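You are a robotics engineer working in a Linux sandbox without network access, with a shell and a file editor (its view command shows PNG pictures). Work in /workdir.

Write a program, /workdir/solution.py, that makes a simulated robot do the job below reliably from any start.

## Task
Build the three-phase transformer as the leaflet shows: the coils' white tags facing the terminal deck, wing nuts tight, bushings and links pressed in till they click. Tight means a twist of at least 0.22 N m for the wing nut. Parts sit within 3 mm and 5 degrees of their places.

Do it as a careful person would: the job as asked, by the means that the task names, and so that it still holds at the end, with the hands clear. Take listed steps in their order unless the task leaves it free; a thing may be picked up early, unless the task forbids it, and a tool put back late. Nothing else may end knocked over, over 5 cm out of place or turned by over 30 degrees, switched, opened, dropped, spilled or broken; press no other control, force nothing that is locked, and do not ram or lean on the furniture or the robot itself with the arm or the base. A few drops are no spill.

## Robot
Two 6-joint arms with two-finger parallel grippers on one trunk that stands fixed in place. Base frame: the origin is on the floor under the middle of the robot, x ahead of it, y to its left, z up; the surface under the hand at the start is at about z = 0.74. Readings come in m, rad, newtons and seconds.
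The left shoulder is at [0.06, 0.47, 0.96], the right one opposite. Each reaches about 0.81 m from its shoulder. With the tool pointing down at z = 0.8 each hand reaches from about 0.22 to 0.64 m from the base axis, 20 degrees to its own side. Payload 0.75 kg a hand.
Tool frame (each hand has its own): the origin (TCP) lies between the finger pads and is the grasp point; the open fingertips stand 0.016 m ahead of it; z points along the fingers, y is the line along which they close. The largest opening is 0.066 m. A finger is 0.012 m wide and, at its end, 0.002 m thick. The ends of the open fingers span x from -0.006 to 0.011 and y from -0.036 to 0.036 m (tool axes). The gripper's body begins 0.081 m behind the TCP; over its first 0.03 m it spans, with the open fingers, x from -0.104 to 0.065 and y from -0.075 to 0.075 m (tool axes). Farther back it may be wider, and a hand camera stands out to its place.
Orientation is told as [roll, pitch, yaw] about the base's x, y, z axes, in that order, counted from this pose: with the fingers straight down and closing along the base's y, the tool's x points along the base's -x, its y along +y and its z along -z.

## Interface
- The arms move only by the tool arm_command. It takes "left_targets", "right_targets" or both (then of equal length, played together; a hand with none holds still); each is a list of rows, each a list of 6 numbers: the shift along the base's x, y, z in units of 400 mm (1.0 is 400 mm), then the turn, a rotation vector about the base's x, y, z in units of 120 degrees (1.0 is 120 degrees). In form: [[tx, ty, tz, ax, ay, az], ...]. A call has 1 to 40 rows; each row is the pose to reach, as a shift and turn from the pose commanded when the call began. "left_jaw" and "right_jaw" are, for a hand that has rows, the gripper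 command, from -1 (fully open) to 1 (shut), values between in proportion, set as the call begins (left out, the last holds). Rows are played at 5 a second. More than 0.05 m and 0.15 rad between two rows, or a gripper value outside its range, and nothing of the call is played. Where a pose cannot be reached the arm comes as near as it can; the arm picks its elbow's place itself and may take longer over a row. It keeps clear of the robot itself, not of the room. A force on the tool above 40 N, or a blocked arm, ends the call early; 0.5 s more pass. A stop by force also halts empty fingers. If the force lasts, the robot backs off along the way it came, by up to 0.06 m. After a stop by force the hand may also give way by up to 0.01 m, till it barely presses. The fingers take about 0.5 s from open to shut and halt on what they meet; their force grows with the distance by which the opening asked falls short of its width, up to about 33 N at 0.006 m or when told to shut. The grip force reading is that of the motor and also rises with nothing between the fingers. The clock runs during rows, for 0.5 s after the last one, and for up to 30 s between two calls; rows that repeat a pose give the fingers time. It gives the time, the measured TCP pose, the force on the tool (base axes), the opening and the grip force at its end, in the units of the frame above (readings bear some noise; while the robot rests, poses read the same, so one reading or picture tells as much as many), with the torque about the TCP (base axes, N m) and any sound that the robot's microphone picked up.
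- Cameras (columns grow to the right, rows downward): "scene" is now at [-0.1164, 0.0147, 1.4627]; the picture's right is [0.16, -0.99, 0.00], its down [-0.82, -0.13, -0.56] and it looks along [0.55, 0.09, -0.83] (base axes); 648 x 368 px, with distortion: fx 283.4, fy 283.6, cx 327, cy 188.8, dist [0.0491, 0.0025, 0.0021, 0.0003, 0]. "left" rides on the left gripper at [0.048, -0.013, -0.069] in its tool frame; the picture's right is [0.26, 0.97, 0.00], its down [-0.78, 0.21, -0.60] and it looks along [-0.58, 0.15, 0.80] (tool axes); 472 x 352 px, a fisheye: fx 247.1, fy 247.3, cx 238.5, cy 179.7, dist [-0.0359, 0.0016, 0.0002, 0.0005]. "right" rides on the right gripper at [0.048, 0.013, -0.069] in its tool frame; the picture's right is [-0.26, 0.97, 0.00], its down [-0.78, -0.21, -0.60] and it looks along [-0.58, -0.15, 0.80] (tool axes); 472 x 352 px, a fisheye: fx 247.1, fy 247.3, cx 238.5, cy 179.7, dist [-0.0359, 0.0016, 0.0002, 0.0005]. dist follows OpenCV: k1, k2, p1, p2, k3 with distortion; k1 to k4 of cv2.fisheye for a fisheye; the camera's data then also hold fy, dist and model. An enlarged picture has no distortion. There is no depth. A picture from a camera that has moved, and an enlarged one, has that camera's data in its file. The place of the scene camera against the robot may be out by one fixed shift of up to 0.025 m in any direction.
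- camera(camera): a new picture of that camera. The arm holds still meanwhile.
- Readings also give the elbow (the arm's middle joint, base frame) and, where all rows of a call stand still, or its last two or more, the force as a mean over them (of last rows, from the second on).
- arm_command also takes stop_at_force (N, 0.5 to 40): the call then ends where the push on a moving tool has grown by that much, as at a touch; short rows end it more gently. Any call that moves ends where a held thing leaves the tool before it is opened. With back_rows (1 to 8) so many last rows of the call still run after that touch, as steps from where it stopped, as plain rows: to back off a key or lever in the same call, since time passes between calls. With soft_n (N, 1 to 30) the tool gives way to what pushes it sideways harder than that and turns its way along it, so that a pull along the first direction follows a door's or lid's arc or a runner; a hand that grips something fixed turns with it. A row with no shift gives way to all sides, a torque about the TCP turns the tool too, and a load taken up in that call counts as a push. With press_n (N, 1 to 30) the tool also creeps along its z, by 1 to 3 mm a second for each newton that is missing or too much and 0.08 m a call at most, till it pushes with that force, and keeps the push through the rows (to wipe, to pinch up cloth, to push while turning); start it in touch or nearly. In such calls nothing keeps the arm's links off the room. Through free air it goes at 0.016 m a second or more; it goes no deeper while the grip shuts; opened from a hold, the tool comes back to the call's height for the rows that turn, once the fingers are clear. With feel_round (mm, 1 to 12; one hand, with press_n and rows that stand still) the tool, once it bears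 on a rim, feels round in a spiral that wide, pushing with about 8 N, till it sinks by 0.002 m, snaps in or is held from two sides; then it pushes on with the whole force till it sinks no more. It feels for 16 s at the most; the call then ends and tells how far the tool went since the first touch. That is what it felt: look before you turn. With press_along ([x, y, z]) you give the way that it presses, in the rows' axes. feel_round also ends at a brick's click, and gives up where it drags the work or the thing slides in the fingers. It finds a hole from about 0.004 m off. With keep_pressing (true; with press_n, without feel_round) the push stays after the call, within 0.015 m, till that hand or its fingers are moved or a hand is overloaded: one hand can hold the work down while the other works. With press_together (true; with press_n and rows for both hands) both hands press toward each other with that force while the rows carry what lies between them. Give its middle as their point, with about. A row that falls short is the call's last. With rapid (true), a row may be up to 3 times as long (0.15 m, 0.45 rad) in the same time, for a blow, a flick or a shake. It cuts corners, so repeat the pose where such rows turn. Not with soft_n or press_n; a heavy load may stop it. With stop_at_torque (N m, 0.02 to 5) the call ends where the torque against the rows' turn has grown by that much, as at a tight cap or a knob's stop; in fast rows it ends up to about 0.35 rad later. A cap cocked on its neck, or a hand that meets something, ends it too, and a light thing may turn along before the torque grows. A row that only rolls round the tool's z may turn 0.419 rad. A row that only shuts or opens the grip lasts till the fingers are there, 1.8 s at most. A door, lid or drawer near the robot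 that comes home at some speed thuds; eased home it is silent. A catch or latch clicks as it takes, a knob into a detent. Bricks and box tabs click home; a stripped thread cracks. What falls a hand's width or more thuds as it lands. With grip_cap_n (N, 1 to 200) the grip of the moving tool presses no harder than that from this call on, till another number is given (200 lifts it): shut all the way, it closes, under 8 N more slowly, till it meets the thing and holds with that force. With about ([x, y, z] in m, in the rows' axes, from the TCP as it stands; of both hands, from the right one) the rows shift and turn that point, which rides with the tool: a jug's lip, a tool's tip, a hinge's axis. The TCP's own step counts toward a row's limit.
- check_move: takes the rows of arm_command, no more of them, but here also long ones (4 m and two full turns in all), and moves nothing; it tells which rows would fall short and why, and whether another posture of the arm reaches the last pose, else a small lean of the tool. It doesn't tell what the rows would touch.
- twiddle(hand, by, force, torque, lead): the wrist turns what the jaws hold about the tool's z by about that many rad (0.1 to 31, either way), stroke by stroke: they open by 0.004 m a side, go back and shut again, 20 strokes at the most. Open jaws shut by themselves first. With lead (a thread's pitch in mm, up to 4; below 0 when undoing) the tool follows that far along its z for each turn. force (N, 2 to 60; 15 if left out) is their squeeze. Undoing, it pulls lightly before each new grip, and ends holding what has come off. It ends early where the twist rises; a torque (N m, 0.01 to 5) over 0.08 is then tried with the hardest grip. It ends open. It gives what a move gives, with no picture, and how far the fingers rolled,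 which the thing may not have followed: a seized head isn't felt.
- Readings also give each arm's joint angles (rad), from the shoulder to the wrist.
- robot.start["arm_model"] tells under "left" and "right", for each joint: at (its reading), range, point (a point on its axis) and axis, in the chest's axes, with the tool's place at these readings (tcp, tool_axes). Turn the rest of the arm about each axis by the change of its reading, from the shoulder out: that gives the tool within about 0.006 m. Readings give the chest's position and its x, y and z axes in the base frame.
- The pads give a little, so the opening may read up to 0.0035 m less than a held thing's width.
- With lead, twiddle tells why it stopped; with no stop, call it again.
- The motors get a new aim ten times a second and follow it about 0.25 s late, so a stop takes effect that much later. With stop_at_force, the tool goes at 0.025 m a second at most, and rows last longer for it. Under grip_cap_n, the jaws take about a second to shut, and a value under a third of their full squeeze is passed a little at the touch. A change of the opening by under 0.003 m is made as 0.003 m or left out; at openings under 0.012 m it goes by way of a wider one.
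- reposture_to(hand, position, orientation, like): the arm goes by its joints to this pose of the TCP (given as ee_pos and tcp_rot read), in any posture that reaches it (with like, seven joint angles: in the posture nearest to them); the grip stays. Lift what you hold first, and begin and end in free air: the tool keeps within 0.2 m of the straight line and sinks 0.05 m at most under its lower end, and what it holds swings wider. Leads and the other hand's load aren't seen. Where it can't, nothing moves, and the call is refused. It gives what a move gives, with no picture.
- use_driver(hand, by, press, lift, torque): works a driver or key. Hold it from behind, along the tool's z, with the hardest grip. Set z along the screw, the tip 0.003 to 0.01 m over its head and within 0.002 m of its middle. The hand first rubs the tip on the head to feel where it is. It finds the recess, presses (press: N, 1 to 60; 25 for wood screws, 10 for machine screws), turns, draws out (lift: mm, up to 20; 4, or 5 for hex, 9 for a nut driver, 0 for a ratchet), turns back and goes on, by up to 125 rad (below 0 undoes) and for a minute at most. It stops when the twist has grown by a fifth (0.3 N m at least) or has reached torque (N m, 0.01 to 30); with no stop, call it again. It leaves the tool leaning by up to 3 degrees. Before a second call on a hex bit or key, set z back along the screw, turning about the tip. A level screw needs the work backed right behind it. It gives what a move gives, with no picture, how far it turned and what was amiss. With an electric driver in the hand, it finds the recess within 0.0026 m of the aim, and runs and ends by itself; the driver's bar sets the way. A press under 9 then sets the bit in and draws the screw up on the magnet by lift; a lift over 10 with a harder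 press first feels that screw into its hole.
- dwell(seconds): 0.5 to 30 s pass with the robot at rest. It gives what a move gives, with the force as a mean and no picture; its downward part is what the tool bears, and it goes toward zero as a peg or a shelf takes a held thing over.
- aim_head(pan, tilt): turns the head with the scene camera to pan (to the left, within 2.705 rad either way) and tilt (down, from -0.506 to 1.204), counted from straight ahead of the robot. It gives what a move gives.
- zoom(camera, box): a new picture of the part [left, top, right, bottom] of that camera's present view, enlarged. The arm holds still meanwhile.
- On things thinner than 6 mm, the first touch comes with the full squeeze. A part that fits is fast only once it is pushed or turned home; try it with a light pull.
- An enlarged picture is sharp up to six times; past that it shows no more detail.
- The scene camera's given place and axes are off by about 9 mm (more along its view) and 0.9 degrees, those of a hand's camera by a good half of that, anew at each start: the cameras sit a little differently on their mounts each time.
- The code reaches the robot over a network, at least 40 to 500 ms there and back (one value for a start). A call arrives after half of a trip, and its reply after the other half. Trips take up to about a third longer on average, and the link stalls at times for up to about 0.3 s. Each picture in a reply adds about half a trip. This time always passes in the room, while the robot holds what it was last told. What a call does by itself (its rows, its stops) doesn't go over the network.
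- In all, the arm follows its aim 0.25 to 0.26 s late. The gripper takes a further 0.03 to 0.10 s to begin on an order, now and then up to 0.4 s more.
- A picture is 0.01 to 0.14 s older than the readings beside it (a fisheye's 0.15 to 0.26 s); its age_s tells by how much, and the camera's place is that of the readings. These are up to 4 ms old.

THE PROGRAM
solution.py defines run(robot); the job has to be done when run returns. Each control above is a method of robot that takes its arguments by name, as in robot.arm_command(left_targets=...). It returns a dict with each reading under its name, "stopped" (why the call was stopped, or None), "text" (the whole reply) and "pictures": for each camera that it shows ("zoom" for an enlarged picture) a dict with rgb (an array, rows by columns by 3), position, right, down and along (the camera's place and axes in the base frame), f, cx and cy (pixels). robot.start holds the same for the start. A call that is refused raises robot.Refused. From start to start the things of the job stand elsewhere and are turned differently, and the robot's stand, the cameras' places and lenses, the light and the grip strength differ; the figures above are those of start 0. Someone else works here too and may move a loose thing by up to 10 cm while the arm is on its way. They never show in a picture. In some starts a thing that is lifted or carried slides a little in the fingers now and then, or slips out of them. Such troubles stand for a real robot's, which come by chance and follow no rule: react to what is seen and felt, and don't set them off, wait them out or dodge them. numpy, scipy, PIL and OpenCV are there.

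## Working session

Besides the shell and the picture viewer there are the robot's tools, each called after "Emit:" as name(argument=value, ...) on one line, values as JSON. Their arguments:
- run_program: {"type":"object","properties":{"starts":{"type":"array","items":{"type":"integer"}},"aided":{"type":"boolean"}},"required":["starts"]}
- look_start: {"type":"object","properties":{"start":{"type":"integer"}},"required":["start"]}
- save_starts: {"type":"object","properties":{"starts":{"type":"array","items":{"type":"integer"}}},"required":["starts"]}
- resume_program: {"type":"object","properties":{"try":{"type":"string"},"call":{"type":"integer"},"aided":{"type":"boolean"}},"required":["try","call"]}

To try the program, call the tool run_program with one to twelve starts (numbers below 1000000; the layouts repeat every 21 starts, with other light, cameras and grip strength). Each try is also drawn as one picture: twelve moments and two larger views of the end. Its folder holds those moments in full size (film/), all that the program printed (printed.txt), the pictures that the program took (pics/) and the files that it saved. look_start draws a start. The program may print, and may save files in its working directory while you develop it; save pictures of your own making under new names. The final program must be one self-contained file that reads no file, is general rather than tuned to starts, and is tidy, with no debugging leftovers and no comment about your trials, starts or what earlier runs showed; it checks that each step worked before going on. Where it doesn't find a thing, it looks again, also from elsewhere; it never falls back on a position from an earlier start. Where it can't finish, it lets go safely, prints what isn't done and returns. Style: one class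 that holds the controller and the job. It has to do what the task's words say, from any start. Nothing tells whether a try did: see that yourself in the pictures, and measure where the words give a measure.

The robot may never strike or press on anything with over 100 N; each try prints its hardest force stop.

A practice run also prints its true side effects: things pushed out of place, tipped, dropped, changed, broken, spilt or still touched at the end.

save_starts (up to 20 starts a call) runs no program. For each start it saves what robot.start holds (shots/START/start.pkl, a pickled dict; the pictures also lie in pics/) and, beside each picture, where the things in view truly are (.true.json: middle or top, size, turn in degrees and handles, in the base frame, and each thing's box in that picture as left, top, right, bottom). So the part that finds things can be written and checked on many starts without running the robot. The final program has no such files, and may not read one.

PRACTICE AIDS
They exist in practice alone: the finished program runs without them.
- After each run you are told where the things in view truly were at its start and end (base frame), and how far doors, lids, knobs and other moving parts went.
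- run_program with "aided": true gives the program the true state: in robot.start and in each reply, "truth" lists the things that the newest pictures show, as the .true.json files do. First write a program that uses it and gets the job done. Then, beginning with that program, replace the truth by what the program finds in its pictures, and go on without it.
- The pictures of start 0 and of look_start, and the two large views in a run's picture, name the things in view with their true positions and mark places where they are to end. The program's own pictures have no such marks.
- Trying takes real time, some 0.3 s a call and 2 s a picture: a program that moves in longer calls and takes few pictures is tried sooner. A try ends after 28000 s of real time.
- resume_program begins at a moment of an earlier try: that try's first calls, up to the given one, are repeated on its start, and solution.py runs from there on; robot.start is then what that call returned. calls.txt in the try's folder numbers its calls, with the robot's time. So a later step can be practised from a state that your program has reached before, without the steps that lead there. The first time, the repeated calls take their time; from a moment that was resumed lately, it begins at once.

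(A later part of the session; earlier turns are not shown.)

Emit:
run_program(starts=[180,181,182,183,184,185,186,187,188,189,190,191], aided=false)

```text
start 180: the program ran to its end; ended at 2056 s after 1142 calls; force stops 0; side effects: none; picture: runs/049_start180/film.png
truly, at the start (base frame, m): end ring middle [0.321, 0.141, 0.745], turned -18.0 degrees; inner coil middle [0.469, 0.218, 0.772], turned 12.0 degrees; yellow outer coil middle [0.554, 0.287, 0.768], turned -21.0 degrees; end ring middle [0.567, 0.168, 0.745], turned -120.0 degrees; inner coil middle [0.363, 0.045, 0.772], turned -56.0 degrees; green outer coil middle [0.493, 0.467, 0.768], turned -20.0 degrees; end ring middle [0.687, 0.305, 0.745], turned 55.0 degrees; inner coil middle [0.316, 0.24, 0.772], turned 33.0 degrees; red outer coil middle [0.617, 0.495, 0.768], turned 159.0 degrees; top yoke middle [0.618, -0.325, 0.75], turned -30.0 degrees; plug-in bushing middle [0.337, -0.326, 0.753], turned 32.0 degrees; plug-in bushing middle [0.618, -0.18, 0.753], turned -175.0 degrees; plug-in bushing middle [0.364, -0.477, 0.753], turned -62.0 degrees; wing nut middle [0.466, -0.353, 0.748], turned -119.0 degrees; star link middle [0.43, -0.205, 0.751], turned -171.0 degrees; wing nut middle [0.368, -0.151, 0.748], turned 73.0 degrees
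truly, at the end (base frame, m): end ring middle [0.57, 0.02, 0.779], turned 163.0 degrees; inner coil middle [0.57, 0.088, 0.817], turned 132.0 degrees; yellow outer coil middle [0.57, 0.088, 0.813], turned -91.0 degrees; end ring middle [0.57, -0.048, 0.779], turned -180.0 degrees; inner coil middle [0.57, -0.049, 0.817], turned -38.0 degrees; green outer coil middle [0.57, 0.02, 0.813], turned -90.0 degrees; end ring middle [0.57, 0.088, 0.779], turned -5.0 degrees; inner coil middle [0.57, 0.021, 0.817], turned -117.0 degrees; red outer coil middle [0.57, -0.048, 0.813], turned -90.0 degrees; top yoke middle [0.57, 0.02, 0.862], turned 90.0 degrees; plug-in bushing middle [0.506, 0.088, 0.789], turned -136.0 degrees; plug-in bushing middle [0.506, -0.048, 0.789], turned -178.0 degrees; plug-in bushing middle [0.506, 0.02, 0.789], turned 169.0 degrees; wing nut middle [0.57, -0.048, 0.884], turned 175.0 degrees; star link middle [0.472, 0.054, 0.78], turned 91.0 degrees; wing nut middle [0.57, 0.088, 0.884], turned 142.0 degrees
The transformer is built.

start 181: the program ran to its end; ended at 2546 s after 1373 calls; force stops 0; side effects: none; picture: runs/049_start181/film.png
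truly, at the start (base frame, m): end ring middle [0.373, -0.047, 0.745], turned 47.0 degrees; inner coil middle [0.757, 0.386, 0.772], turned -14.0 degrees; yellow outer coil middle [0.637, 0.115, 0.768], turned 59.0 degrees; end ring middle [0.403, 0.251, 0.745], turned 69.0 degrees; inner coil middle [0.385, 0.131, 0.772], turned 132.0 degrees; green outer coil middle [0.538, 0.282, 0.768], turned -164.0 degrees; end ring middle [0.407, 0.442, 0.745], turned -165.0 degrees; inner coil middle [0.359, 0.356, 0.772], turned 10.0 degrees; red outer coil middle [0.642, -0.007, 0.768], turned 68.0 degrees; top yoke middle [0.607, -0.222, 0.75], turned -93.0 degrees; plug-in bushing middle [0.57, -0.361, 0.753], turned 63.0 degrees; plug-in bushing middle [0.63, -0.077, 0.753], turned -24.0 degrees; plug-in bushing middle [0.405, -0.161, 0.753], turned -10.0 degrees; wing nut middle [0.696, -0.243, 0.748], turned -90.0 degrees; star link middle [0.57, -0.481, 0.747], turned -110.0 degrees; wing nut middle [0.34, -0.422, 0.748], turned -48.0 degrees
truly, at the end (base frame, m): end ring middle [0.569, -0.048, 0.779], turned 166.0 degrees; inner coil middle [0.57, -0.049, 0.817], turned -12.0 degrees; yellow outer coil middle [0.57, 0.088, 0.813], turned -89.0 degrees; end ring middle [0.57, 0.088, 0.779], turned 157.0 degrees; inner coil middle [0.571, 0.087, 0.817], turned -6.0 degrees; green outer coil middle [0.57, 0.021, 0.813], turned -90.0 degrees; end ring middle [0.57, 0.02, 0.779], turned -59.0 degrees; inner coil middle [0.57, 0.02, 0.817], turned 175.0 degrees; red outer coil middle [0.57, -0.05, 0.813], turned -90.0 degrees; top yoke middle [0.57, 0.019, 0.862], turned -90.0 degrees; plug-in bushing middle [0.506, 0.088, 0.789], turned -154.0 degrees; plug-in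 bushing middle [0.506, 0.02, 0.789], turned -150.0 degrees; plug-in bushing middle [0.506, -0.048, 0.789], turned 150.0 degrees; wing nut middle [0.57, 0.088, 0.884], turned 141.0 degrees; star link middle [0.472, 0.054, 0.78], turned 91.0 degrees; wing nut middle [0.57, -0.048, 0.884], turned 167.0 degrees
link: the part does not go in
The transformer is built.

start 182: the program ran to its end; ended at 2387 s after 1257 calls; force stops 0; side effects: none; picture: runs/049_start182/film.png
truly, at the start (base frame, m): end ring middle [0.355, 0.118, 0.745], turned 44.0 degrees; inner coil middle [0.481, 0.103, 0.772], turned -75.0 degrees; yellow outer coil middle [0.496, 0.27, 0.768], turned 132.0 degrees; end ring middle [0.359, -0.001, 0.745], turned 115.0 degrees; inner coil middle [0.515, 0.173, 0.772], turned -104.0 degrees; green outer coil middle [0.747, 0.281, 0.768], turned -125.0 degrees; end ring middle [0.296, 0.262, 0.745], turned 11.0 degrees; inner coil middle [0.626, 0.182, 0.772], turned -166.0 degrees; red outer coil middle [0.635, -0.067, 0.768], turned -149.0 degrees; top yoke middle [0.6, -0.393, 0.75], turned 20.0 degrees; plug-in bushing middle [0.365, -0.446, 0.753], turned 37.0 degrees; plug-in bushing middle [0.637, -0.178, 0.753], turned -67.0 degrees; plug-in bushing middle [0.604, -0.306, 0.753], turned 114.0 degrees; wing nut middle [0.377, -0.108, 0.748], turned -4.0 degrees; star link middle [0.379, -0.229, 0.747], turned 9.0 degrees; wing nut middle [0.366, -0.286, 0.748], turned -147.0 degrees
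truly, at the end (base frame, m): end ring middle [0.57, -0.013, 0.779], turned -105.0 degrees; inner coil middle [0.57, -0.012, 0.817], turned -14.0 degrees; yellow outer coil middle [0.571, -0.013, 0.813], turned -90.0 degrees; end ring middle [0.57, -0.08, 0.779], turned -19.0 degrees; inner coil middle [0.57, -0.081, 0.817], turned 107.0 degrees; green outer coil middle [0.57, -0.081, 0.813], turned -92.0 degrees; end ring middle [0.57, -0.148, 0.779], turned 25.0 degrees; inner coil middle [0.57, -0.149, 0.817], turned 39.0 degrees; red outer coil middle [0.57, -0.149, 0.813], turned -92.0 degrees; top yoke middle [0.571, -0.081, 0.862], turned 90.0 degrees; plug-in bushing middle [0.506, -0.148, 0.789], turned 165.0 degrees; plug-in bushing middle [0.506, -0.08, 0.789], turned 163.0 degrees; plug-in bushing middle [0.506, -0.012, 0.789], turned 165.0 degrees; wing nut middle [0.57, -0.148, 0.884], turned 84.0 degrees; star link middle [0.472, -0.046, 0.78], turned 90.0 degrees; wing nut middle [0.57, -0.012, 0.884], turned 99.0 degrees
The transformer is built.

start 183: the program ran to its end; ended at 2262 s after 1234 calls; force stops 0; side effects: none; picture: runs/049_start183/film.png
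truly, at the start (base frame, m): end ring middle [0.395, -0.02, 0.745], turned -108.0 degrees; inner coil middle [0.542, 0.202, 0.772], turned 144.0 degrees; yellow outer coil middle [0.693, 0.208, 0.768], turned -28.0 degrees; end ring middle [0.458, 0.373, 0.745], turned -20.0 degrees; inner coil middle [0.279, 0.205, 0.772], turned -151.0 degrees; green outer coil middle [0.302, 0.059, 0.768], turned -133.0 degrees; end ring middle [0.699, 0.351, 0.745], turned 162.0 degrees; inner coil middle [0.646, 0.025, 0.772], turned 60.0 degrees; red outer coil middle [0.6, 0.12, 0.768], turned -111.0 degrees; top yoke middle [0.645, -0.426, 0.75], turned -81.0 degrees; plug-in bushing middle [0.415, -0.265, 0.753], turned -165.0 degrees; plug-in bushing middle [0.558, -0.463, 0.753], turned -178.0 degrees; plug-in bushing middle [0.331, -0.161, 0.753], turned 103.0 degrees; wing nut middle [0.648, -0.116, 0.748], turned 113.0 degrees; star link middle [0.393, -0.124, 0.747], turned 123.0 degrees; wing nut middle [0.572, -0.264, 0.748], turned -64.0 degrees
truly, at the end (base frame, m): end ring middle [0.57, -0.081, 0.779], turned -138.0 degrees; inner coil middle [0.57, -0.081, 0.817], turned -22.0 degrees; yellow outer coil middle [0.57, -0.012, 0.813], turned -89.0 degrees; end ring middle [0.571, -0.012, 0.779], turned 40.0 degrees; inner coil middle [0.57, -0.012, 0.817], turned 16.0 degrees; green outer coil middle [0.57, -0.08, 0.813], turned -93.0 degrees; end ring middle [0.57, -0.148, 0.779], turned -14.0 degrees; inner coil middle [0.569, -0.149, 0.817], turned 147.0 degrees; red outer coil middle [0.569, -0.148, 0.813], turned -90.0 degrees; top yoke middle [0.57, -0.081, 0.862], turned -90.0 degrees; plug-in bushing middle [0.506, -0.08, 0.789], turned 152.0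 degrees; plug-in bushing middle [0.506, -0.148, 0.789], turned -143.0 degrees; plug-in bushing middle [0.506, -0.012, 0.789], turned -165.0 degrees; wing nut middle [0.57, -0.148, 0.884], turned -173.0 degrees; star link middle [0.472, -0.046, 0.78], turned 89.0 degrees; wing nut middle [0.57, -0.012, 0.884], turned 100.0 degrees
inner: the part slipped out of the fingers
red: the part slipped out of the fingers
The transformer is built.

start 184: the program ran to its end; ended at 7003 s after 2109 calls; force stops 1, the hardest at 50 N; side effects: none; picture: runs/049_start184/film.png
truly, at the start (base frame, m): end ring middle [0.271, 0.099, 0.745], turned 118.0 degrees; inner coil middle [0.389, 0.094, 0.772], turned -102.0 degrees; yellow outer coil middle [0.475, 0.207, 0.768], turned -154.0 degrees; end ring middle [0.366, 0.414, 0.745], turned 119.0 degrees; inner coil middle [0.468, 0.302, 0.772], turned 123.0 degrees; green outer coil middle [0.621, 0.219, 0.768], turned -111.0 degrees; end ring middle [0.586, 0.405, 0.745], turned 85.0 degrees; inner coil middle [0.701, 0.421, 0.772], turned 114.0 degrees; red outer coil middle [0.335, -0.076, 0.768], turned 45.0 degrees; top yoke middle [0.626, -0.373, 0.75], turned -99.0 degrees; plug-in bushing middle [0.487, -0.221, 0.753], turned -80.0 degrees; plug-in bushing middle [0.563, -0.211, 0.753], turned 18.0 degrees; plug-in bushing middle [0.524, -0.306, 0.753], turned 148.0 degrees; wing nut middle [0.366, -0.272, 0.748], turned 95.0 degrees; star link middle [0.415, -0.019, 0.747], turned -166.0 degrees; wing nut middle [0.443, -0.485, 0.748], turned -41.0 degrees
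truly, at the end (base frame, m): end ring middle [0.571, -0.03, 0.779], turned 10.0 degrees; inner coil middle [0.57, -0.031, 0.817], turned -119.0 degrees; yellow outer coil middle [0.57, 0.038, 0.813], turned -92.0 degrees; end ring middle [0.569, -0.098, 0.779], turned 105.0 degrees; inner coil middle [0.569, 0.038, 0.817], turned -102.0 degrees; green outer coil middle [0.57, -0.03, 0.813], turned -89.0 degrees; end ring middle [0.57, 0.038, 0.779], turned -66.0 degrees; inner coil middle [0.57, -0.097, 0.817], turned -108.0 degrees; red outer coil middle [0.57, -0.097, 0.813], turned -91.0 degrees; top yoke middle [0.571, -0.03, 0.862], turned -90.0 degrees; plug-in bushing middle [0.506, 0.038, 0.789], turned -148.0 degrees; plug-in bushing middle [0.506, -0.098, 0.789], turned 151.0 degrees; plug-in bushing middle [0.506, -0.03, 0.789], turned 165.0 degrees; wing nut middle [0.57, 0.038, 0.884], turned 99.0 degrees; star link middle [0.496, 0.005, 0.771], turned 94.0 degrees; wing nut middle [0.57, -0.098, 0.884], turned 84.0 degrees
link: the seat is out of reach
link: no part is within reach
link: no part is within reach
link: no part is within reach
link: no part is within reach
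link: no part is within reach
link: no part is within reach
link: no part is within reach
link: no part is within reach
link: no part is within reach
link: no part is within reach
Stopped: a link could not be fitted
Not done: link

start 185: the program ran to its end; ended at 2009 s after 1079 calls; force stops 1, the hardest at 40 N; side effects: none; picture: runs/049_start185/film.png
truly, at the start (base frame, m): end ring middle [0.354, 0.008, 0.745], turned 44.0 degrees; inner coil middle [0.407, -0.077, 0.772], turned -155.0 degrees; yellow outer coil middle [0.648, 0.369, 0.768], turned 142.0 degrees; end ring middle [0.316, 0.141, 0.745], turned -1.0 degrees; inner coil middle [0.692, 0.184, 0.772], turned -148.0 degrees; green outer coil middle [0.631, 0.055, 0.768], turned -33.0 degrees; end ring middle [0.395, 0.126, 0.745], turned 176.0 degrees; inner coil middle [0.478, 0.105, 0.772], turned -108.0 degrees; red outer coil middle [0.537, 0.389, 0.768], turned -170.0 degrees; top yoke middle [0.452, -0.234, 0.75], turned 111.0 degrees; plug-in bushing middle [0.653, -0.207, 0.753], turned 177.0 degrees; plug-in bushing middle [0.621, -0.286, 0.753], turned -160.0 degrees; plug-in bushing middle [0.617, -0.427, 0.753], turned -37.0 degrees; wing nut middle [0.528, -0.3, 0.748], turned -54.0 degrees; star link middle [0.53, -0.543, 0.747], turned -109.0 degrees; wing nut middle [0.514, -0.41, 0.748], turned 165.0 degrees
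truly, at the end (base frame, m): end ring middle [0.57, -0.149, 0.779], turned 89.0 degrees; inner coil middle [0.57, -0.08, 0.817], turned -99.0 degrees; yellow outer coil middle [0.57, -0.011, 0.813], turned -90.0 degrees; end ring middle [0.57, -0.012, 0.779], turned 119.0 degrees; inner coil middle [0.57, -0.148, 0.817], turned 123.0 degrees; green outer coil middle [0.57, -0.08, 0.813], turned -89.0 degrees; end ring middle [0.57, -0.08, 0.779], turned 146.0 degrees; inner coil middle [0.57, -0.012, 0.817], turned -34.0 degrees; red outer coil middle [0.57, -0.149, 0.813], turned -91.0 degrees; top yoke middle [0.569, -0.08, 0.862], turned 90.0 degrees; plug-in bushing middle [0.506, -0.148, 0.789], turned 150.0 degrees; plug-in bushing middle [0.506, -0.012, 0.789], turned -169.0 degrees; plug-in bushing middle [0.506, -0.08, 0.789], turned 144.0 degrees; wing nut middle [0.57, -0.148, 0.884], turned -177.0 degrees; star link middle [0.472, -0.114, 0.78], turned 90.0 degrees; wing nut middle [0.57, -0.012, 0.886], turned 103.0 degrees
red: the part slipped out of the fingers
The transformer is built.

start 186: the program ran to its end; ended at 2324 s after 1311 calls; force stops 0; side effects: none; picture: runs/049_start186/film.png
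truly, at the start (base frame, m): end ring middle [0.39, 0.021, 0.745], turned 91.0 degrees; inner coil middle [0.467, 0.403, 0.772], turned 60.0 degrees; yellow outer coil middle [0.586, 0.195, 0.768], turned 115.0 degrees; end ring middle [0.299, 0.276, 0.745], turned -79.0 degrees; inner coil middle [0.695, 0.272, 0.772], turned 71.0 degrees; green outer coil middle [0.778, 0.357, 0.768], turned 44.0 degrees; end ring middle [0.553, 0.39, 0.745], turned -66.0 degrees; inner coil middle [0.367, 0.13, 0.772], turned 121.0 degrees; red outer coil middle [0.641, -0.02, 0.768], turned 88.0 degrees; top yoke middle [0.532, -0.325, 0.75], turned 92.0 degrees; plug-in bushing middle [0.6, -0.321, 0.753], turned 69.0 degrees; plug-in bushing middle [0.368, -0.088, 0.753], turned -4.0 degrees; plug-in bushing middle [0.587, -0.469, 0.753], turned -11.0 degrees; wing nut middle [0.295, -0.211, 0.748], turned 98.0 degrees; star link middle [0.426, -0.24, 0.747], turned -47.0 degrees; wing nut middle [0.666, -0.381, 0.748], turned 3.0 degrees
truly, at the end (base frame, m): end ring middle [0.57, -0.08, 0.779], turned 92.0 degrees; inner coil middle [0.57, -0.012, 0.817], turned -120.0 degrees; yellow outer coil middle [0.569, -0.013, 0.813], turned -89.0 degrees; end ring middle [0.57, -0.149, 0.779], turned -108.0 degrees; inner coil middle [0.569, -0.149, 0.817], turned -34.0 degrees; green outer coil middle [0.57, -0.08, 0.813], turned -90.0 degrees; end ring middle [0.57, -0.012, 0.779], turned 143.0 degrees; inner coil middle [0.57, -0.08, 0.817], turned 34.0 degrees; red outer coil middle [0.569, -0.149, 0.813], turned -93.0 degrees; top yoke middle [0.57, -0.08, 0.862], turned -90.0 degrees; plug-in bushing middle [0.506, -0.08, 0.789], turned 166.0 degrees; plug-in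 bushing middle [0.506, -0.012, 0.789], turned 165.0 degrees; plug-in bushing middle [0.506, -0.148, 0.789], turned 150.0 degrees; wing nut middle [0.57, -0.012, 0.884], turned 106.0 degrees; star link middle [0.472, -0.114, 0.78], turned 91.0 degrees; wing nut middle [0.57, -0.148, 0.884], turned 74.0 degrees
nut: the part slipped out of the fingers
The transformer is built.

start 187: the program ran to its end; ended at 3649 s after 1879 calls; force stops 0; side effects: none; picture: runs/049_start187/film.png
truly, at the start (base frame, m): end ring middle [0.517, 0.188, 0.745], turned 161.0 degrees; inner coil middle [0.642, 0.024, 0.772], turned 161.0 degrees; yellow outer coil middle [0.588, 0.433, 0.768], turned -39.0 degrees; end ring middle [0.357, 0.453, 0.745], turned 38.0 degrees; inner coil middle [0.421, 0.008, 0.772], turned -33.0 degrees; green outer coil middle [0.644, 0.301, 0.768], turned -102.0 degrees; end ring middle [0.348, 0.143, 0.745], turned -41.0 degrees; inner coil middle [0.49, 0.289, 0.772], turned 110.0 degrees; red outer coil middle [0.623, 0.144, 0.768], turned -88.0 degrees; top yoke middle [0.754, -0.327, 0.75], turned 164.0 degrees; plug-in bushing middle [0.366, -0.084, 0.753], turned 163.0 degrees; plug-in bushing middle [0.32, -0.182, 0.753], turned -116.0 degrees; plug-in bushing middle [0.412, -0.503, 0.753], turned -178.0 degrees; wing nut middle [0.557, -0.258, 0.748], turned -19.0 degrees; star link middle [0.639, -0.324, 0.747], turned 88.0 degrees; wing nut middle [0.586, -0.193, 0.748], turned 104.0 degrees
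truly, at the end (base frame, m): end ring middle [0.57, -0.098, 0.779], turned 175.0 degrees; inner coil middle [0.57, -0.097, 0.817], turned 99.0 degrees; yellow outer coil middle [0.571, 0.039, 0.813], turned -88.0 degrees; end ring middle [0.57, 0.038, 0.779], turned 70.0 degrees; inner coil middle [0.569, -0.03, 0.817], turned -13.0 degrees; green outer coil middle [0.57, -0.029, 0.813], turned -90.0 degrees; end ring middle [0.57, -0.03, 0.779], turned -131.0 degrees; inner coil middle [0.571, 0.038, 0.817], turned -145.0 degrees; red outer coil middle [0.571, -0.097, 0.813], turned -88.0 degrees; top yoke middle [0.57, -0.03, 0.862], turned -90.0 degrees; plug-in bushing middle [0.506, 0.038, 0.789], turned -102.0 degrees; plug-in bushing middle [0.506, -0.098, 0.789], turned 64.0 degrees; plug-in bushing middle [0.506, -0.03, 0.789], turned -138.0 degrees; wing nut middle [0.57, 0.038, 0.884], turned 169.0 degrees; star link middle [0.472, -0.064, 0.78], turned 90.0 degrees; wing nut middle [0.57, -0.098, 0.884], turned -174.0 degrees
inner: the part slipped out of the fingers
inner: the part slipped out of the fingers
inner: the part slipped out of the fingers
nut: the part slipped out of the fingers
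bushing: the part slipped out of the fingers
The transformer is built.

start 188: the program ran to its end; ended at 1950 s after 1158 calls; force stops 2, the hardest at 47 N; side effects: none; picture: runs/049_start188/film.png
truly, at the start (base frame, m): end ring middle [0.563, 0.387, 0.745], turned 21.0 degrees; inner coil middle [0.405, -0.016, 0.772], turned 129.0 degrees; yellow outer coil middle [0.751, 0.196, 0.768], turned -108.0 degrees; end ring middle [0.34, 0.082, 0.745], turned 179.0 degrees; inner coil middle [0.658, 0.239, 0.772], turned 91.0 degrees; green outer coil middle [0.554, 0.239, 0.768], turned -9.0 degrees; end ring middle [0.378, 0.231, 0.745], turned 2.0 degrees; inner coil middle [0.243, 0.209, 0.772], turned 134.0 degrees; red outer coil middle [0.625, 0.122, 0.768], turned -120.0 degrees; top yoke middle [0.648, -0.376, 0.75], turned -28.0 degrees; plug-in bushing middle [0.328, -0.504, 0.753], turned -101.0 degrees; plug-in bushing middle [0.465, -0.287, 0.753], turned 46.0 degrees; plug-in bushing middle [0.645, -0.277, 0.753], turned -161.0 degrees; wing nut middle [0.577, -0.252, 0.748], turned -111.0 degrees; star link middle [0.525, -0.464, 0.747], turned 158.0 degrees; wing nut middle [0.382, -0.314, 0.748], turned 168.0 degrees
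truly, at the end (base frame, m): end ring middle [0.57, -0.148, 0.779], turned -8.0 degrees; inner coil middle [0.57, -0.081, 0.817], turned 165.0 degrees; yellow outer coil middle [0.57, -0.011, 0.813], turned -90.0 degrees; end ring middle [0.57, -0.08, 0.779], turned 168.0 degrees; inner coil middle [0.57, -0.148, 0.817], turned 1.0 degrees; green outer coil middle [0.569, -0.081, 0.813], turned -89.0 degrees; end ring middle [0.571, -0.012, 0.779], turned 93.0 degrees; inner coil middle [0.57, -0.012, 0.817], turned -46.0 degrees; red outer coil middle [0.57, -0.148, 0.813], turned -91.0 degrees; top yoke middle [0.57, -0.08, 0.862], turned 90.0 degrees; plug-in bushing middle [0.506, -0.08, 0.789], turned 137.0 degrees; plug-in bushing middle [0.506, -0.012, 0.789], turned -167.0 degrees; plug-in bushing middle [0.506, -0.148, 0.789], turned -172.0 degrees; wing nut middle [0.57, -0.148, 0.884], turned 97.0 degrees; star link middle [0.472, -0.114, 0.78], turned 91.0 degrees; wing nut middle [0.57, -0.012, 0.884], turned 99.0 degrees
The transformer is built.

start 189: the program ran to its end; ended at 2314 s after 1373 calls; force stops 3, the hardest at 40 N; side effects: none; picture: runs/049_start189/film.png
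truly, at the start (base frame, m): end ring middle [0.421, 0.236, 0.745], turned 22.0 degrees; inner coil middle [0.503, 0.188, 0.772], turned 63.0 degrees; yellow outer coil middle [0.601, 0.124, 0.768], turned -165.0 degrees; end ring middle [0.35, 0.111, 0.745], turned 70.0 degrees; inner coil middle [0.625, 0.269, 0.772], turned 171.0 degrees; green outer coil middle [0.543, 0.403, 0.768], turned -27.0 degrees; end ring middle [0.505, 0.278, 0.745], turned -84.0 degrees; inner coil middle [0.452, 0.415, 0.772], turned -179.0 degrees; red outer coil middle [0.641, -0.012, 0.768], turned 44.0 degrees; top yoke middle [0.526, -0.479, 0.75], turned 83.0 degrees; plug-in bushing middle [0.629, -0.204, 0.753], turned -85.0 degrees; plug-in bushing middle [0.537, -0.317, 0.753], turned 82.0 degrees; plug-in bushing middle [0.37, -0.125, 0.753], turned 18.0 degrees; wing nut middle [0.623, -0.274, 0.748], turned -82.0 degrees; star link middle [0.599, -0.411, 0.747], turned -17.0 degrees; wing nut middle [0.363, -0.441, 0.748], turned -126.0 degrees
truly, at the end (base frame, m): end ring middle [0.571, -0.012, 0.779], turned -129.0 degrees; inner coil middle [0.57, -0.081, 0.817], turned 79.0 degrees; yellow outer coil middle [0.571, -0.01, 0.813], turned -89.0 degrees; end ring middle [0.571, -0.08, 0.779], turned -36.0 degrees; inner coil middle [0.57, -0.147, 0.817], turned 147.0 degrees; green outer coil middle [0.568, -0.081, 0.813], turned -91.0 degrees; end ring middle [0.57, -0.148, 0.779], turned -68.0 degrees; inner coil middle [0.571, -0.011, 0.817], turned -12.0 degrees; red outer coil middle [0.569, -0.147, 0.813], turned -88.0 degrees; top yoke middle [0.569, -0.08, 0.862], turned 90.0 degrees; plug-in bushing middle [0.506, -0.012, 0.789], turned -175.0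 degrees; plug-in bushing middle [0.506, -0.08, 0.789], turned 178.0 degrees; plug-in bushing middle [0.506, -0.148, 0.789], turned -145.0 degrees; wing nut middle [0.57, -0.012, 0.884], turned 105.0 degrees; star link middle [0.472, -0.046, 0.78], turned 91.0 degrees; wing nut middle [0.57, -0.148, 0.884], turned 178.0 degrees
red: the part slipped out of the fingers
red: the part slipped out of the fingers
green: the part does not sit right
The transformer is built.

start 190: the program ran to its end; ended at 2400 s after 1164 calls; force stops 0; side effects: none; picture: runs/049_start190/film.png
truly, at the start (base frame, m): end ring middle [0.534, 0.268, 0.745], turned -31.0 degrees; inner coil middle [0.569, -0.359, 0.772], turned -69.0 degrees; yellow outer coil middle [0.664, 0.177, 0.768], turned -170.0 degrees; end ring middle [0.551, 0.032, 0.745], turned -59.0 degrees; inner coil middle [0.313, 0.018, 0.772], turned 87.0 degrees; green outer coil middle [0.572, 0.16, 0.768], turned 177.0 degrees; end ring middle [0.426, 0.27, 0.745], turned -109.0 degrees; inner coil middle [0.636, 0.009, 0.772], turned 13.0 degrees; red outer coil middle [0.449, 0.015, 0.768], turned -149.0 degrees; top yoke middle [0.578, -0.495, 0.75], turned -128.0 degrees; plug-in bushing middle [0.336, -0.358, 0.753], turned 45.0 degrees; plug-in bushing middle [0.47, -0.37, 0.753], turned 168.0 degrees; plug-in bushing middle [0.352, -0.46, 0.753], turned 69.0 degrees; wing nut middle [0.293, -0.142, 0.748], turned -51.0 degrees; star link middle [0.42, -0.612, 0.747], turned -121.0 degrees; wing nut middle [0.638, -0.331, 0.748], turned -96.0 degrees
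truly, at the end (base frame, m): end ring middle [0.57, -0.181, 0.779], turned -53.0 degrees; inner coil middle [0.57, -0.112, 0.817], turned -161.0 degrees; yellow outer coil middle [0.57, -0.111, 0.813], turned -90.0 degrees; end ring middle [0.569, -0.248, 0.779], turned 134.0 degrees; inner coil middle [0.569, -0.18, 0.817], turned 42.0 degrees; green outer coil middle [0.569, -0.18, 0.813], turned -91.0 degrees; end ring middle [0.57, -0.112, 0.779], turned 172.0 degrees; inner coil middle [0.57, -0.248, 0.817], turned -76.0 degrees; red outer coil middle [0.57, -0.247, 0.813], turned -90.0 degrees; top yoke middle [0.569, -0.181, 0.862], turned -90.0 degrees; plug-in bushing middle [0.506, -0.248, 0.789], turned -76.0 degrees; plug-in bushing middle [0.506, -0.18, 0.789], turned 121.0 degrees; plug-in bushing middle [0.506, -0.112, 0.789], turned 165.0 degrees; wing nut middle [0.57, -0.112, 0.884], turned 84.0 degrees; star link middle [0.472, -0.146, 0.78], turned 91.0 degrees; wing nut middle [0.57, -0.248, 0.884], turned -158.0 degrees
yoke: the part is not where it was thought to be
The transformer is built.

start 191: the program ran to its end; ended at 1996 s after 1185 calls; force stops 0; side effects: none; picture: runs/049_start191/film.png
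truly, at the start (base frame, m): end ring middle [0.254, 0.412, 0.745], turned 14.0 degrees; inner coil middle [0.513, 0.624, 0.772], turned 136.0 degrees; yellow outer coil middle [0.762, 0.409, 0.768], turned -120.0 degrees; end ring middle [0.31, 0.283, 0.745], turned 43.0 degrees; inner coil middle [0.405, 0.143, 0.772], turned 143.0 degrees; green outer coil middle [0.59, 0.442, 0.768], turned 127.0 degrees; end ring middle [0.362, 0.513, 0.745], turned -23.0 degrees; inner coil middle [0.554, 0.556, 0.772], turned -4.0 degrees; red outer coil middle [0.493, 0.304, 0.768], turned 40.0 degrees; top yoke middle [0.633, -0.092, 0.75], turned -98.0 degrees; plug-in bushing middle [0.318, 0.204, 0.753], turned -167.0 degrees; plug-in bushing middle [0.583, -0.348, 0.753], turned -163.0 degrees; plug-in bushing middle [0.286, -0.21, 0.753], turned -140.0 degrees; wing nut middle [0.441, -0.036, 0.748], turned 96.0 degrees; star link middle [0.375, -0.221, 0.747], turned -137.0 degrees; wing nut middle [0.533, -0.133, 0.748], turned -43.0 degrees
truly, at the end (base frame, m): end ring middle [0.57, 0.052, 0.779], turned 154.0 degrees; inner coil middle [0.57, 0.188, 0.817], turned 94.0 degrees; yellow outer coil middle [0.57, 0.187, 0.813], turned -89.0 degrees; end ring middle [0.571, 0.119, 0.779], turned 133.0 degrees; inner coil middle [0.569, 0.12, 0.817], turned 38.0 degrees; green outer coil middle [0.569, 0.121, 0.813], turned -91.0 degrees; end ring middle [0.57, 0.188, 0.779], turned 8.0 degrees; inner coil middle [0.57, 0.052, 0.817], turned 41.0 degrees; red outer coil middle [0.569, 0.052, 0.813], turned -90.0 degrees; top yoke middle [0.57, 0.119, 0.862], turned -90.0 degrees; plug-in bushing middle [0.506, 0.12, 0.789], turned -162.0 degrees; plug-in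 bushing middle [0.506, 0.052, 0.789], turned -154.0 degrees; plug-in bushing middle [0.506, 0.188, 0.789], turned -159.0 degrees; wing nut middle [0.57, 0.052, 0.884], turned 154.0 degrees; star link middle [0.472, 0.086, 0.78], turned 90.0 degrees; wing nut middle [0.57, 0.188, 0.884], turned -9.0 degrees
yoke: the part slipped out of the fingers
bushing: the part slipped out of the fingers
link: the part does not sit right
The transformer is built.
```

```bash
cd /workdir; ls runs | tail -30; wc -l src/*.py solution.py
```

```text
046_start135
046_start136
046_start138
046_start139
046_start140
047_start127
048_start141
048_start142
048_start143
048_start144
048_start145
048_start146
048_start151
048_start153
048_start158
048_start166
048_start172
048_start179
049_start180
049_start181
049_start182
049_start183
049_start184
049_start185
049_start186
049_start187
049_start188
049_start189
049_start190
049_start191
    43 src/consts.py
   342 src/control.py
   244 src/finding.py
   117 src/grips.py
   214 src/handling.py
    17 src/head.py
   144 src/job.py
   143 src/kin.py
   117 src/models.py
   215 src/mounting.py
   332 src/planning.py
   186 src/raking.py
   153 src/shapes.py
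   112 src/survey.py
   203 src/vision.py
  2602 solution.py
  5184 total
```

```bash
cd /workdir; cat src/mounting.py
```

```text
    # ------------------------------------------------------------ putting parts on the base

    def sight_seat(self, arm, place):
        """The base's pose as the hand's camera sees it round this seat."""
        middle = apply(self.base @ place.where, (0, 0, place.mouth / 2 - 0.015))
        view = self.hand_view(arm, middle + 0.38 * np.linalg.norm(middle - (self.tool(arm) @ arm.lens)[:3, 3]) * CUBE)
        found = refine([view], BASE, self.base, self.base, belief(1.5, 0.5), self.blockers(BASE), (12, 9, 6, 4, 3, 3))
        return found.where if found.score > 0.4 and found.support > 25 else self.base

    def height(self, arm, goal):
        return self.tool(arm)[2, 3] - goal[2, 3]

    def clicked(self, heard):
        """Whether, after so many sounds, something has snapped home and not popped out again."""
        since = "".join(self.sounds[heard:]).split("pop")[-1]
        return "snap" in since or "click" in since

    def press(self, arm, goal, forces, floor=-1.0):
        """Bear down over the goal with these forces in turn; True once the part snaps or sinks below the floor."""
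        aim, heard = goal.copy(), len(self.sounds)
        for force in forces:
            aim[:2, 3] += np.clip(0.5 * (goal - self.tool(arm))[:2, 3], -0.0006, 0.0006)
            aim[2, 3] = self.tool(arm)[2, 3]
            stopped = self.follow(arm, [solve_arm(arm.hand, aim)], press=force, touching=True, rest=2)
            home = self.height(arm, goal) < floor or self.clicked(heard)
            if home or stopped:
                break
        for share in (0.5, 0.01):
            self.follow(arm, [self.joints(arm)], press=share * force, touching=True, rest=0)
        return home or self.height(arm, goal) < floor or self.clicked(heard)

    def thread(self, move, place, depth, tried=0):
        """Get the held part that deep into the mouth of its seat; returns the tool's pose with the part fully home."""
        arm, way = move.arm, move.release.where
        put = pose(-move.release.gap * Z) @ move.put
        goal = self.tool_for(arm, self.base @ way, put, place.copies)
        if self.height(arm, goal) < place.mouth and np.linalg.norm((goal - self.tool(arm))[:2, 3]) < 0.012:
            return goal
        heavy = self.overtaxed(arm, solve_arm(arm.hand, pose(place.rise * Z) @ goal), 0.3)
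        inward = unit((SHOULDER[arm.hand] - goal[:3, 3]) * [1, 1, 0]) * heavy
        hover = pose((place.rise + HOVER) * Z + 0.007 * inward) @ goal
        require(self.travel(arm, solve_arm(arm.hand, hover)), "no way to the seat")
        if heavy or place.rise > place.mouth:
            require(self.sight_load(arm), "the part does not sit right in the fingers")
            goal = self.tool_for(arm, self.base @ way, put, place.copies)
        for attempt in range(tried, tried + 14):
            self.glide(arm, pose((place.mouth + 0.007) * Z + 0.002 * inward) @ goal, 0.006)
            require(self.sight_load(arm), "the part does not sit right in the fingers")
            goal = self.tool_for(arm, self.sight_seat(arm, place) @ way, put, place.copies)
            sight = -unit(goal[:3, :3] @ arm.lens[:3, 3])
            spot = spin(2, 2.4 * (attempt - 1)) @ X * 0.0014 * np.sqrt(attempt) * (1, 0.4 + 0.5 * sight[2] ** 2, 0)
            aside = pose(spin(2, np.arctan2(sight[1], sight[0])) @ spot)
            for _ in range(3):
                require(self.glide(arm, pose((place.mouth + 0.003) * Z) @ aside @ goal, 0.005),
                        "the seat is out of reach")
                if np.linalg.norm((aside @ goal - self.tool(arm))[:2, 3]) < 0.0009:
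                    break
            self.glide(arm, pose((place.mouth - depth - 0.002) * Z) @ aside @ goal, 0.003, touching=True)
            floor = place.mouth - depth
            if self.height(arm, goal) < floor or self.press(arm, aside @ goal, (3, 6), floor):
                return goal
        raise RuntimeError("the part does not go in")

    def wiggle(self, arm, goal):
        """Swing a yoke that has caught only one stud about that stud till it finds the other; returns the new goal."""
        self.follow(arm, [self.joints(arm)], touching=True)
        self.sight_load(arm)
        height, angles = self.height(arm, goal), (0.0, 0.03, -0.03, 0.06, -0.06, 0.09, -0.09)
        pivot = min(apply(self.tool(arm) @ arm.grip, np.outer((-PITCH, PITCH), X) * MM), key=lambda hole: hole[2])
        for first, last in zip(angles, angles[1:]):
            tools = [nudged(goal, np.r_[height * Z, angle * Z], pivot) for angle in np.linspace(first, last, 9)]
            stopped = self.follow(arm, list(solve_arm(arm.hand, np.array(tools))), press=4, touching=True)
            if stopped or self.height(arm, goal) < height - 0.004:
                return pose(-self.height(arm, goal) * Z) @ self.tool(arm)
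        return goal

    def slip_on(self, move, place):
        """Lower a ring, a coil or the yoke onto the limbs as far as the hand can go, and let it go."""
        arm, gap = move.arm, move.release.gap
        goal = self.thread(move, place, min(0.005, place.mouth - gap - 0.002))
        short, floor = pose((gap + 0.001) * Z), min(gap + 0.005, place.mouth - 0.003)
        self.glide(arm, short @ goal, 0.005, touching=True)
        if place.kind == "yoke" and self.height(arm, goal) > floor + 0.005:
            goal = self.wiggle(arm, goal)
            self.glide(arm, short @ goal, 0.005, touching=True)
        require(self.height(arm, goal) < floor or self.press(arm, goal, (3, 6), floor)
                or self.height(arm, goal) < place.mouth - 0.01, "the part does not slide down")
        self.let_go(arm)

    def press_in(self, move, place):
        """Press a bushing or a link home till it clicks, and let it go; a link that does not click is set in anew."""
        arm, heard = move.arm, len(self.sounds)
        for tried, most in enumerate((25, 28, 31) if place.kind == "link" else (28,)):
            if tried:
                self.hoist(arm, place.rise + HOVER)
            goal = self.thread(move, place, 0.003, tried)
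            if not self.clicked(heard):
                self.press(arm, goal, np.arange(4, most + 1, 3))
            place.fast = self.clicked(heard)
            if place.fast:
                break
        require(place.fast or place.kind == "bushing", "the part does not click")
        self.let_go(arm)

    # ------------------------------------------------------------ wing nuts

    def swing(self, arm, tool, pivot, angle, strained=1.2):
        """Tool poses that turn this one about the upright through the pivot by the angle, or as far as the arm can."""
        tools, things = [tool], self.things()
        while (len(tools) - 1) * 0.07 < abs(angle):
            ahead = nudged(tools[-1], np.r_[0, 0, 0, 0, 0, np.sign(angle) * 0.07], pivot)
            step = np.abs(solve_arm(arm.hand, ahead) - solve_arm(arm.hand, tools[-1])).max()
            if (awkwardness(arm.hand, np.array([ahead, pose(0.025 * Z) @ ahead])).max() > strained or step > 0.4
                    or self.room(arm, solve_arm(arm.hand, ahead), 0.046, things, 0.002)[0] < 0):
                break
            tools.append(ahead)
        return tools

    def start_nut(self, move, place):
        """Set a wing nut on its stud and turn it till a light pull no longer lifts it off."""
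        arm, home = move.arm, self.base @ place.where
        upright = self.tool_for(arm, pose(0.005 * Z) @ home, move.put, place.copies)
        move.put = self.swing(arm, upright, home[:3, 3], 0.7, 0.7)[-1]
        for tried in range(8):
            goal = self.thread(move, place, 0.002, tried)
            tools = self.swing(arm, pose((self.height(arm, goal) - 0.002) * Z) @ goal, home[:3, 3], -1.6)
            self.follow(arm, list(solve_arm(arm.hand, np.array(tools))), touching=True)
            turned = self.tool(arm)
            self.glide(arm, pose(0.014 * Z) @ turned, 0.004, touching=True)
            if self.height(arm, turned) < 0.005:
                return self.let_go(arm)
        raise RuntimeError("the thread does not catch")

    def best_stroke(self, nut, pivot):
        """The arm, headings and tool poses of the longest clockwise stroke of the fingers round a nut."""
        things, offers = self.things(nut), []
        for arm, tilt, rise, flip in product(self.arms, np.radians(np.arange(30, 60, 5)), (0, 0.4), (0, np.pi)):
            radial = np.arctan2(*(pivot - SHOULDER[arm.hand])[1::-1])
            turns = np.radians(np.arange(78, -79, -6))
            tools = (pose(pivot + 0.015 * Z, aimed(radial + turns, np.minimum(tilt + rise * np.abs(turns), 1.25))
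                          @ spin(2, flip)) @ pose((-0.0025, 0, -0.004)))
            q = solve_arm(arm.hand, tools)
            costs = awkwardness(arm.hand, tools, 0.06)
            good = np.isfinite(costs) & (q[:, 2] - ELBOW_SET > 0.38)
            for i in np.nonzero(good)[0]:
                good[i] = self.room(arm, q[i], 0.048, things, 0.002)[0] > 0
            joined = good[1:] & good[:-1] & (np.abs(np.diff(q, axis=0)).max(1) < 0.6)
            run = max(np.split(np.arange(len(turns)), np.nonzero(~joined)[0] + 1), key=len)
            if len(run) > 3:
                offers.append((min(len(run), 22) - 3 * costs[run].mean() - 8 * rise - 2 * tilt - flip, arm,
                               radial + turns[run], tools[run]))
        require(offers, "the nut is out of reach")
        return max(offers, key=lambda offer: offer[0])[1:]

    def sight_nut(self, arm, nut, pivot):
        """Find the turn and the height of a nut on the stud through the pivot; True if the hand's camera shows it."""
        view, others = self.hand_view(arm, middle_of(nut) + 0.022 * CUBE), self.blockers(nut)
        starts = [pose((*place[:2], nut.where[2, 3]), spin(2, yaw))
                  for place, yaw in product((pivot, nut.where[:3, 3]), np.arange(8) * np.pi / 8)]
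        found = max((fit_part([view], "nut", start, start, belief((1, 1, 2), (1, 1, 20)), others, (24, 16, 10, 6, 4, 3))
                     for start in starts), key=lambda fit: fit.score)
        if found.score > 0.4:
            nut.where = found.where
        return found.score > 0.4

    def twist(self, arm, pivot):
        """The twist with which the hand turns what it grips clockwise about the upright through the pivot."""
        return (arm.torque + np.cross(self.tool(arm)[:3, 3] - pivot, arm.force))[2]

    def stroke(self, arm, tools, pivot, low, wanted):
        """Grip the nut and turn it through these tool poses till it resists with the wanted twist or the fingers slip.

        The steps are short once the nut is low. Returns the twist at the end and the greatest one.
        """
        self.set_jaws(arm, 0.0)
        ahead, stopped, twist, peak = list(solve_arm(arm.hand, tools[1:])), None, self.twist(arm, pivot), 0.0
        while ahead and not stopped and twist < wanted and (peak < 0.3 or twist > peak - 0.15):
            count = 1 if twist > 0.17 else 2 if low else 7
            stopped, ahead = self.follow(arm, ahead[:count], touching=True), ahead[count:]
            twist = self.twist(arm, pivot)
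            peak = max(peak, twist)
        level = abs(self.height(arm, tools[0])) < 0.004
        self.set_jaws(arm, 0.048)
        return twist * level, peak

    def run_down(self, nut, place):
        """Turn a nut that sits on its stud down, stroke by stroke, till it is tight."""
        pivot = (self.base @ place.where)[:3, 3]
        arm, headings, sweep = self.best_stroke(nut, pivot)
        self.make_room(arm)
        self.set_jaws(arm, 0.048)
        over = pose(0.025 * Z) @ sweep[len(sweep) // 2]
        require(self.travel(arm, solve_arm(arm.hand, over)) and self.glide(arm, pose(-0.017 * Z) @ over, 0.008),
                "no way to the nut")
        turned, lost, twist, wanted = 0.0, 0, 0.0, TIGHT
        while turned < 24 * np.pi:
            lost = 0 if self.sight_nut(arm, nut, pivot) else lost + 1
            require(lost < 3, "the nut is not on its stud")
            height = np.clip(nut.where[2, 3] - pivot[2], 0, 0.006)
            place.fast = twist > wanted - 0.03 and height < 0.0025
            if place.fast:
                break
            tools = pose((0.6 * height + 0.0005) * Z) @ sweep
            wings = wrap(2 * (heading_of(nut.where) - headings)) / 2
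            first = np.argmin((wings[:-3] > -1.25) & (wings[:-3] < -0.35))
            at = np.argmin(np.linalg.norm(tools - self.tool(arm), axis=(1, 2)))
            back = tools[np.linspace(at, first, abs(at - first) + 1).round().astype(int)]
            self.follow(arm, list(solve_arm(arm.hand, pose(0.006 * Z) @ back)), rest=0)
            placed = self.settle(arm, tools[first], 0.002)
            twist, peak = self.stroke(arm, tools[first:], pivot, height < 0.0025, wanted) if placed else (0.0, 0.0)
            if peak > 0.33 and twist < wanted - 0.03:
                wanted = max(wanted - 0.035, TIGHT_ENOUGH)
            turned += max(headings[first] - headings[-1], 1.0)
        self.glide(arm, pose(0.025 * Z) @ self.tool(arm), 0.008)
        require(place.fast, "the nut does not come tight")
```

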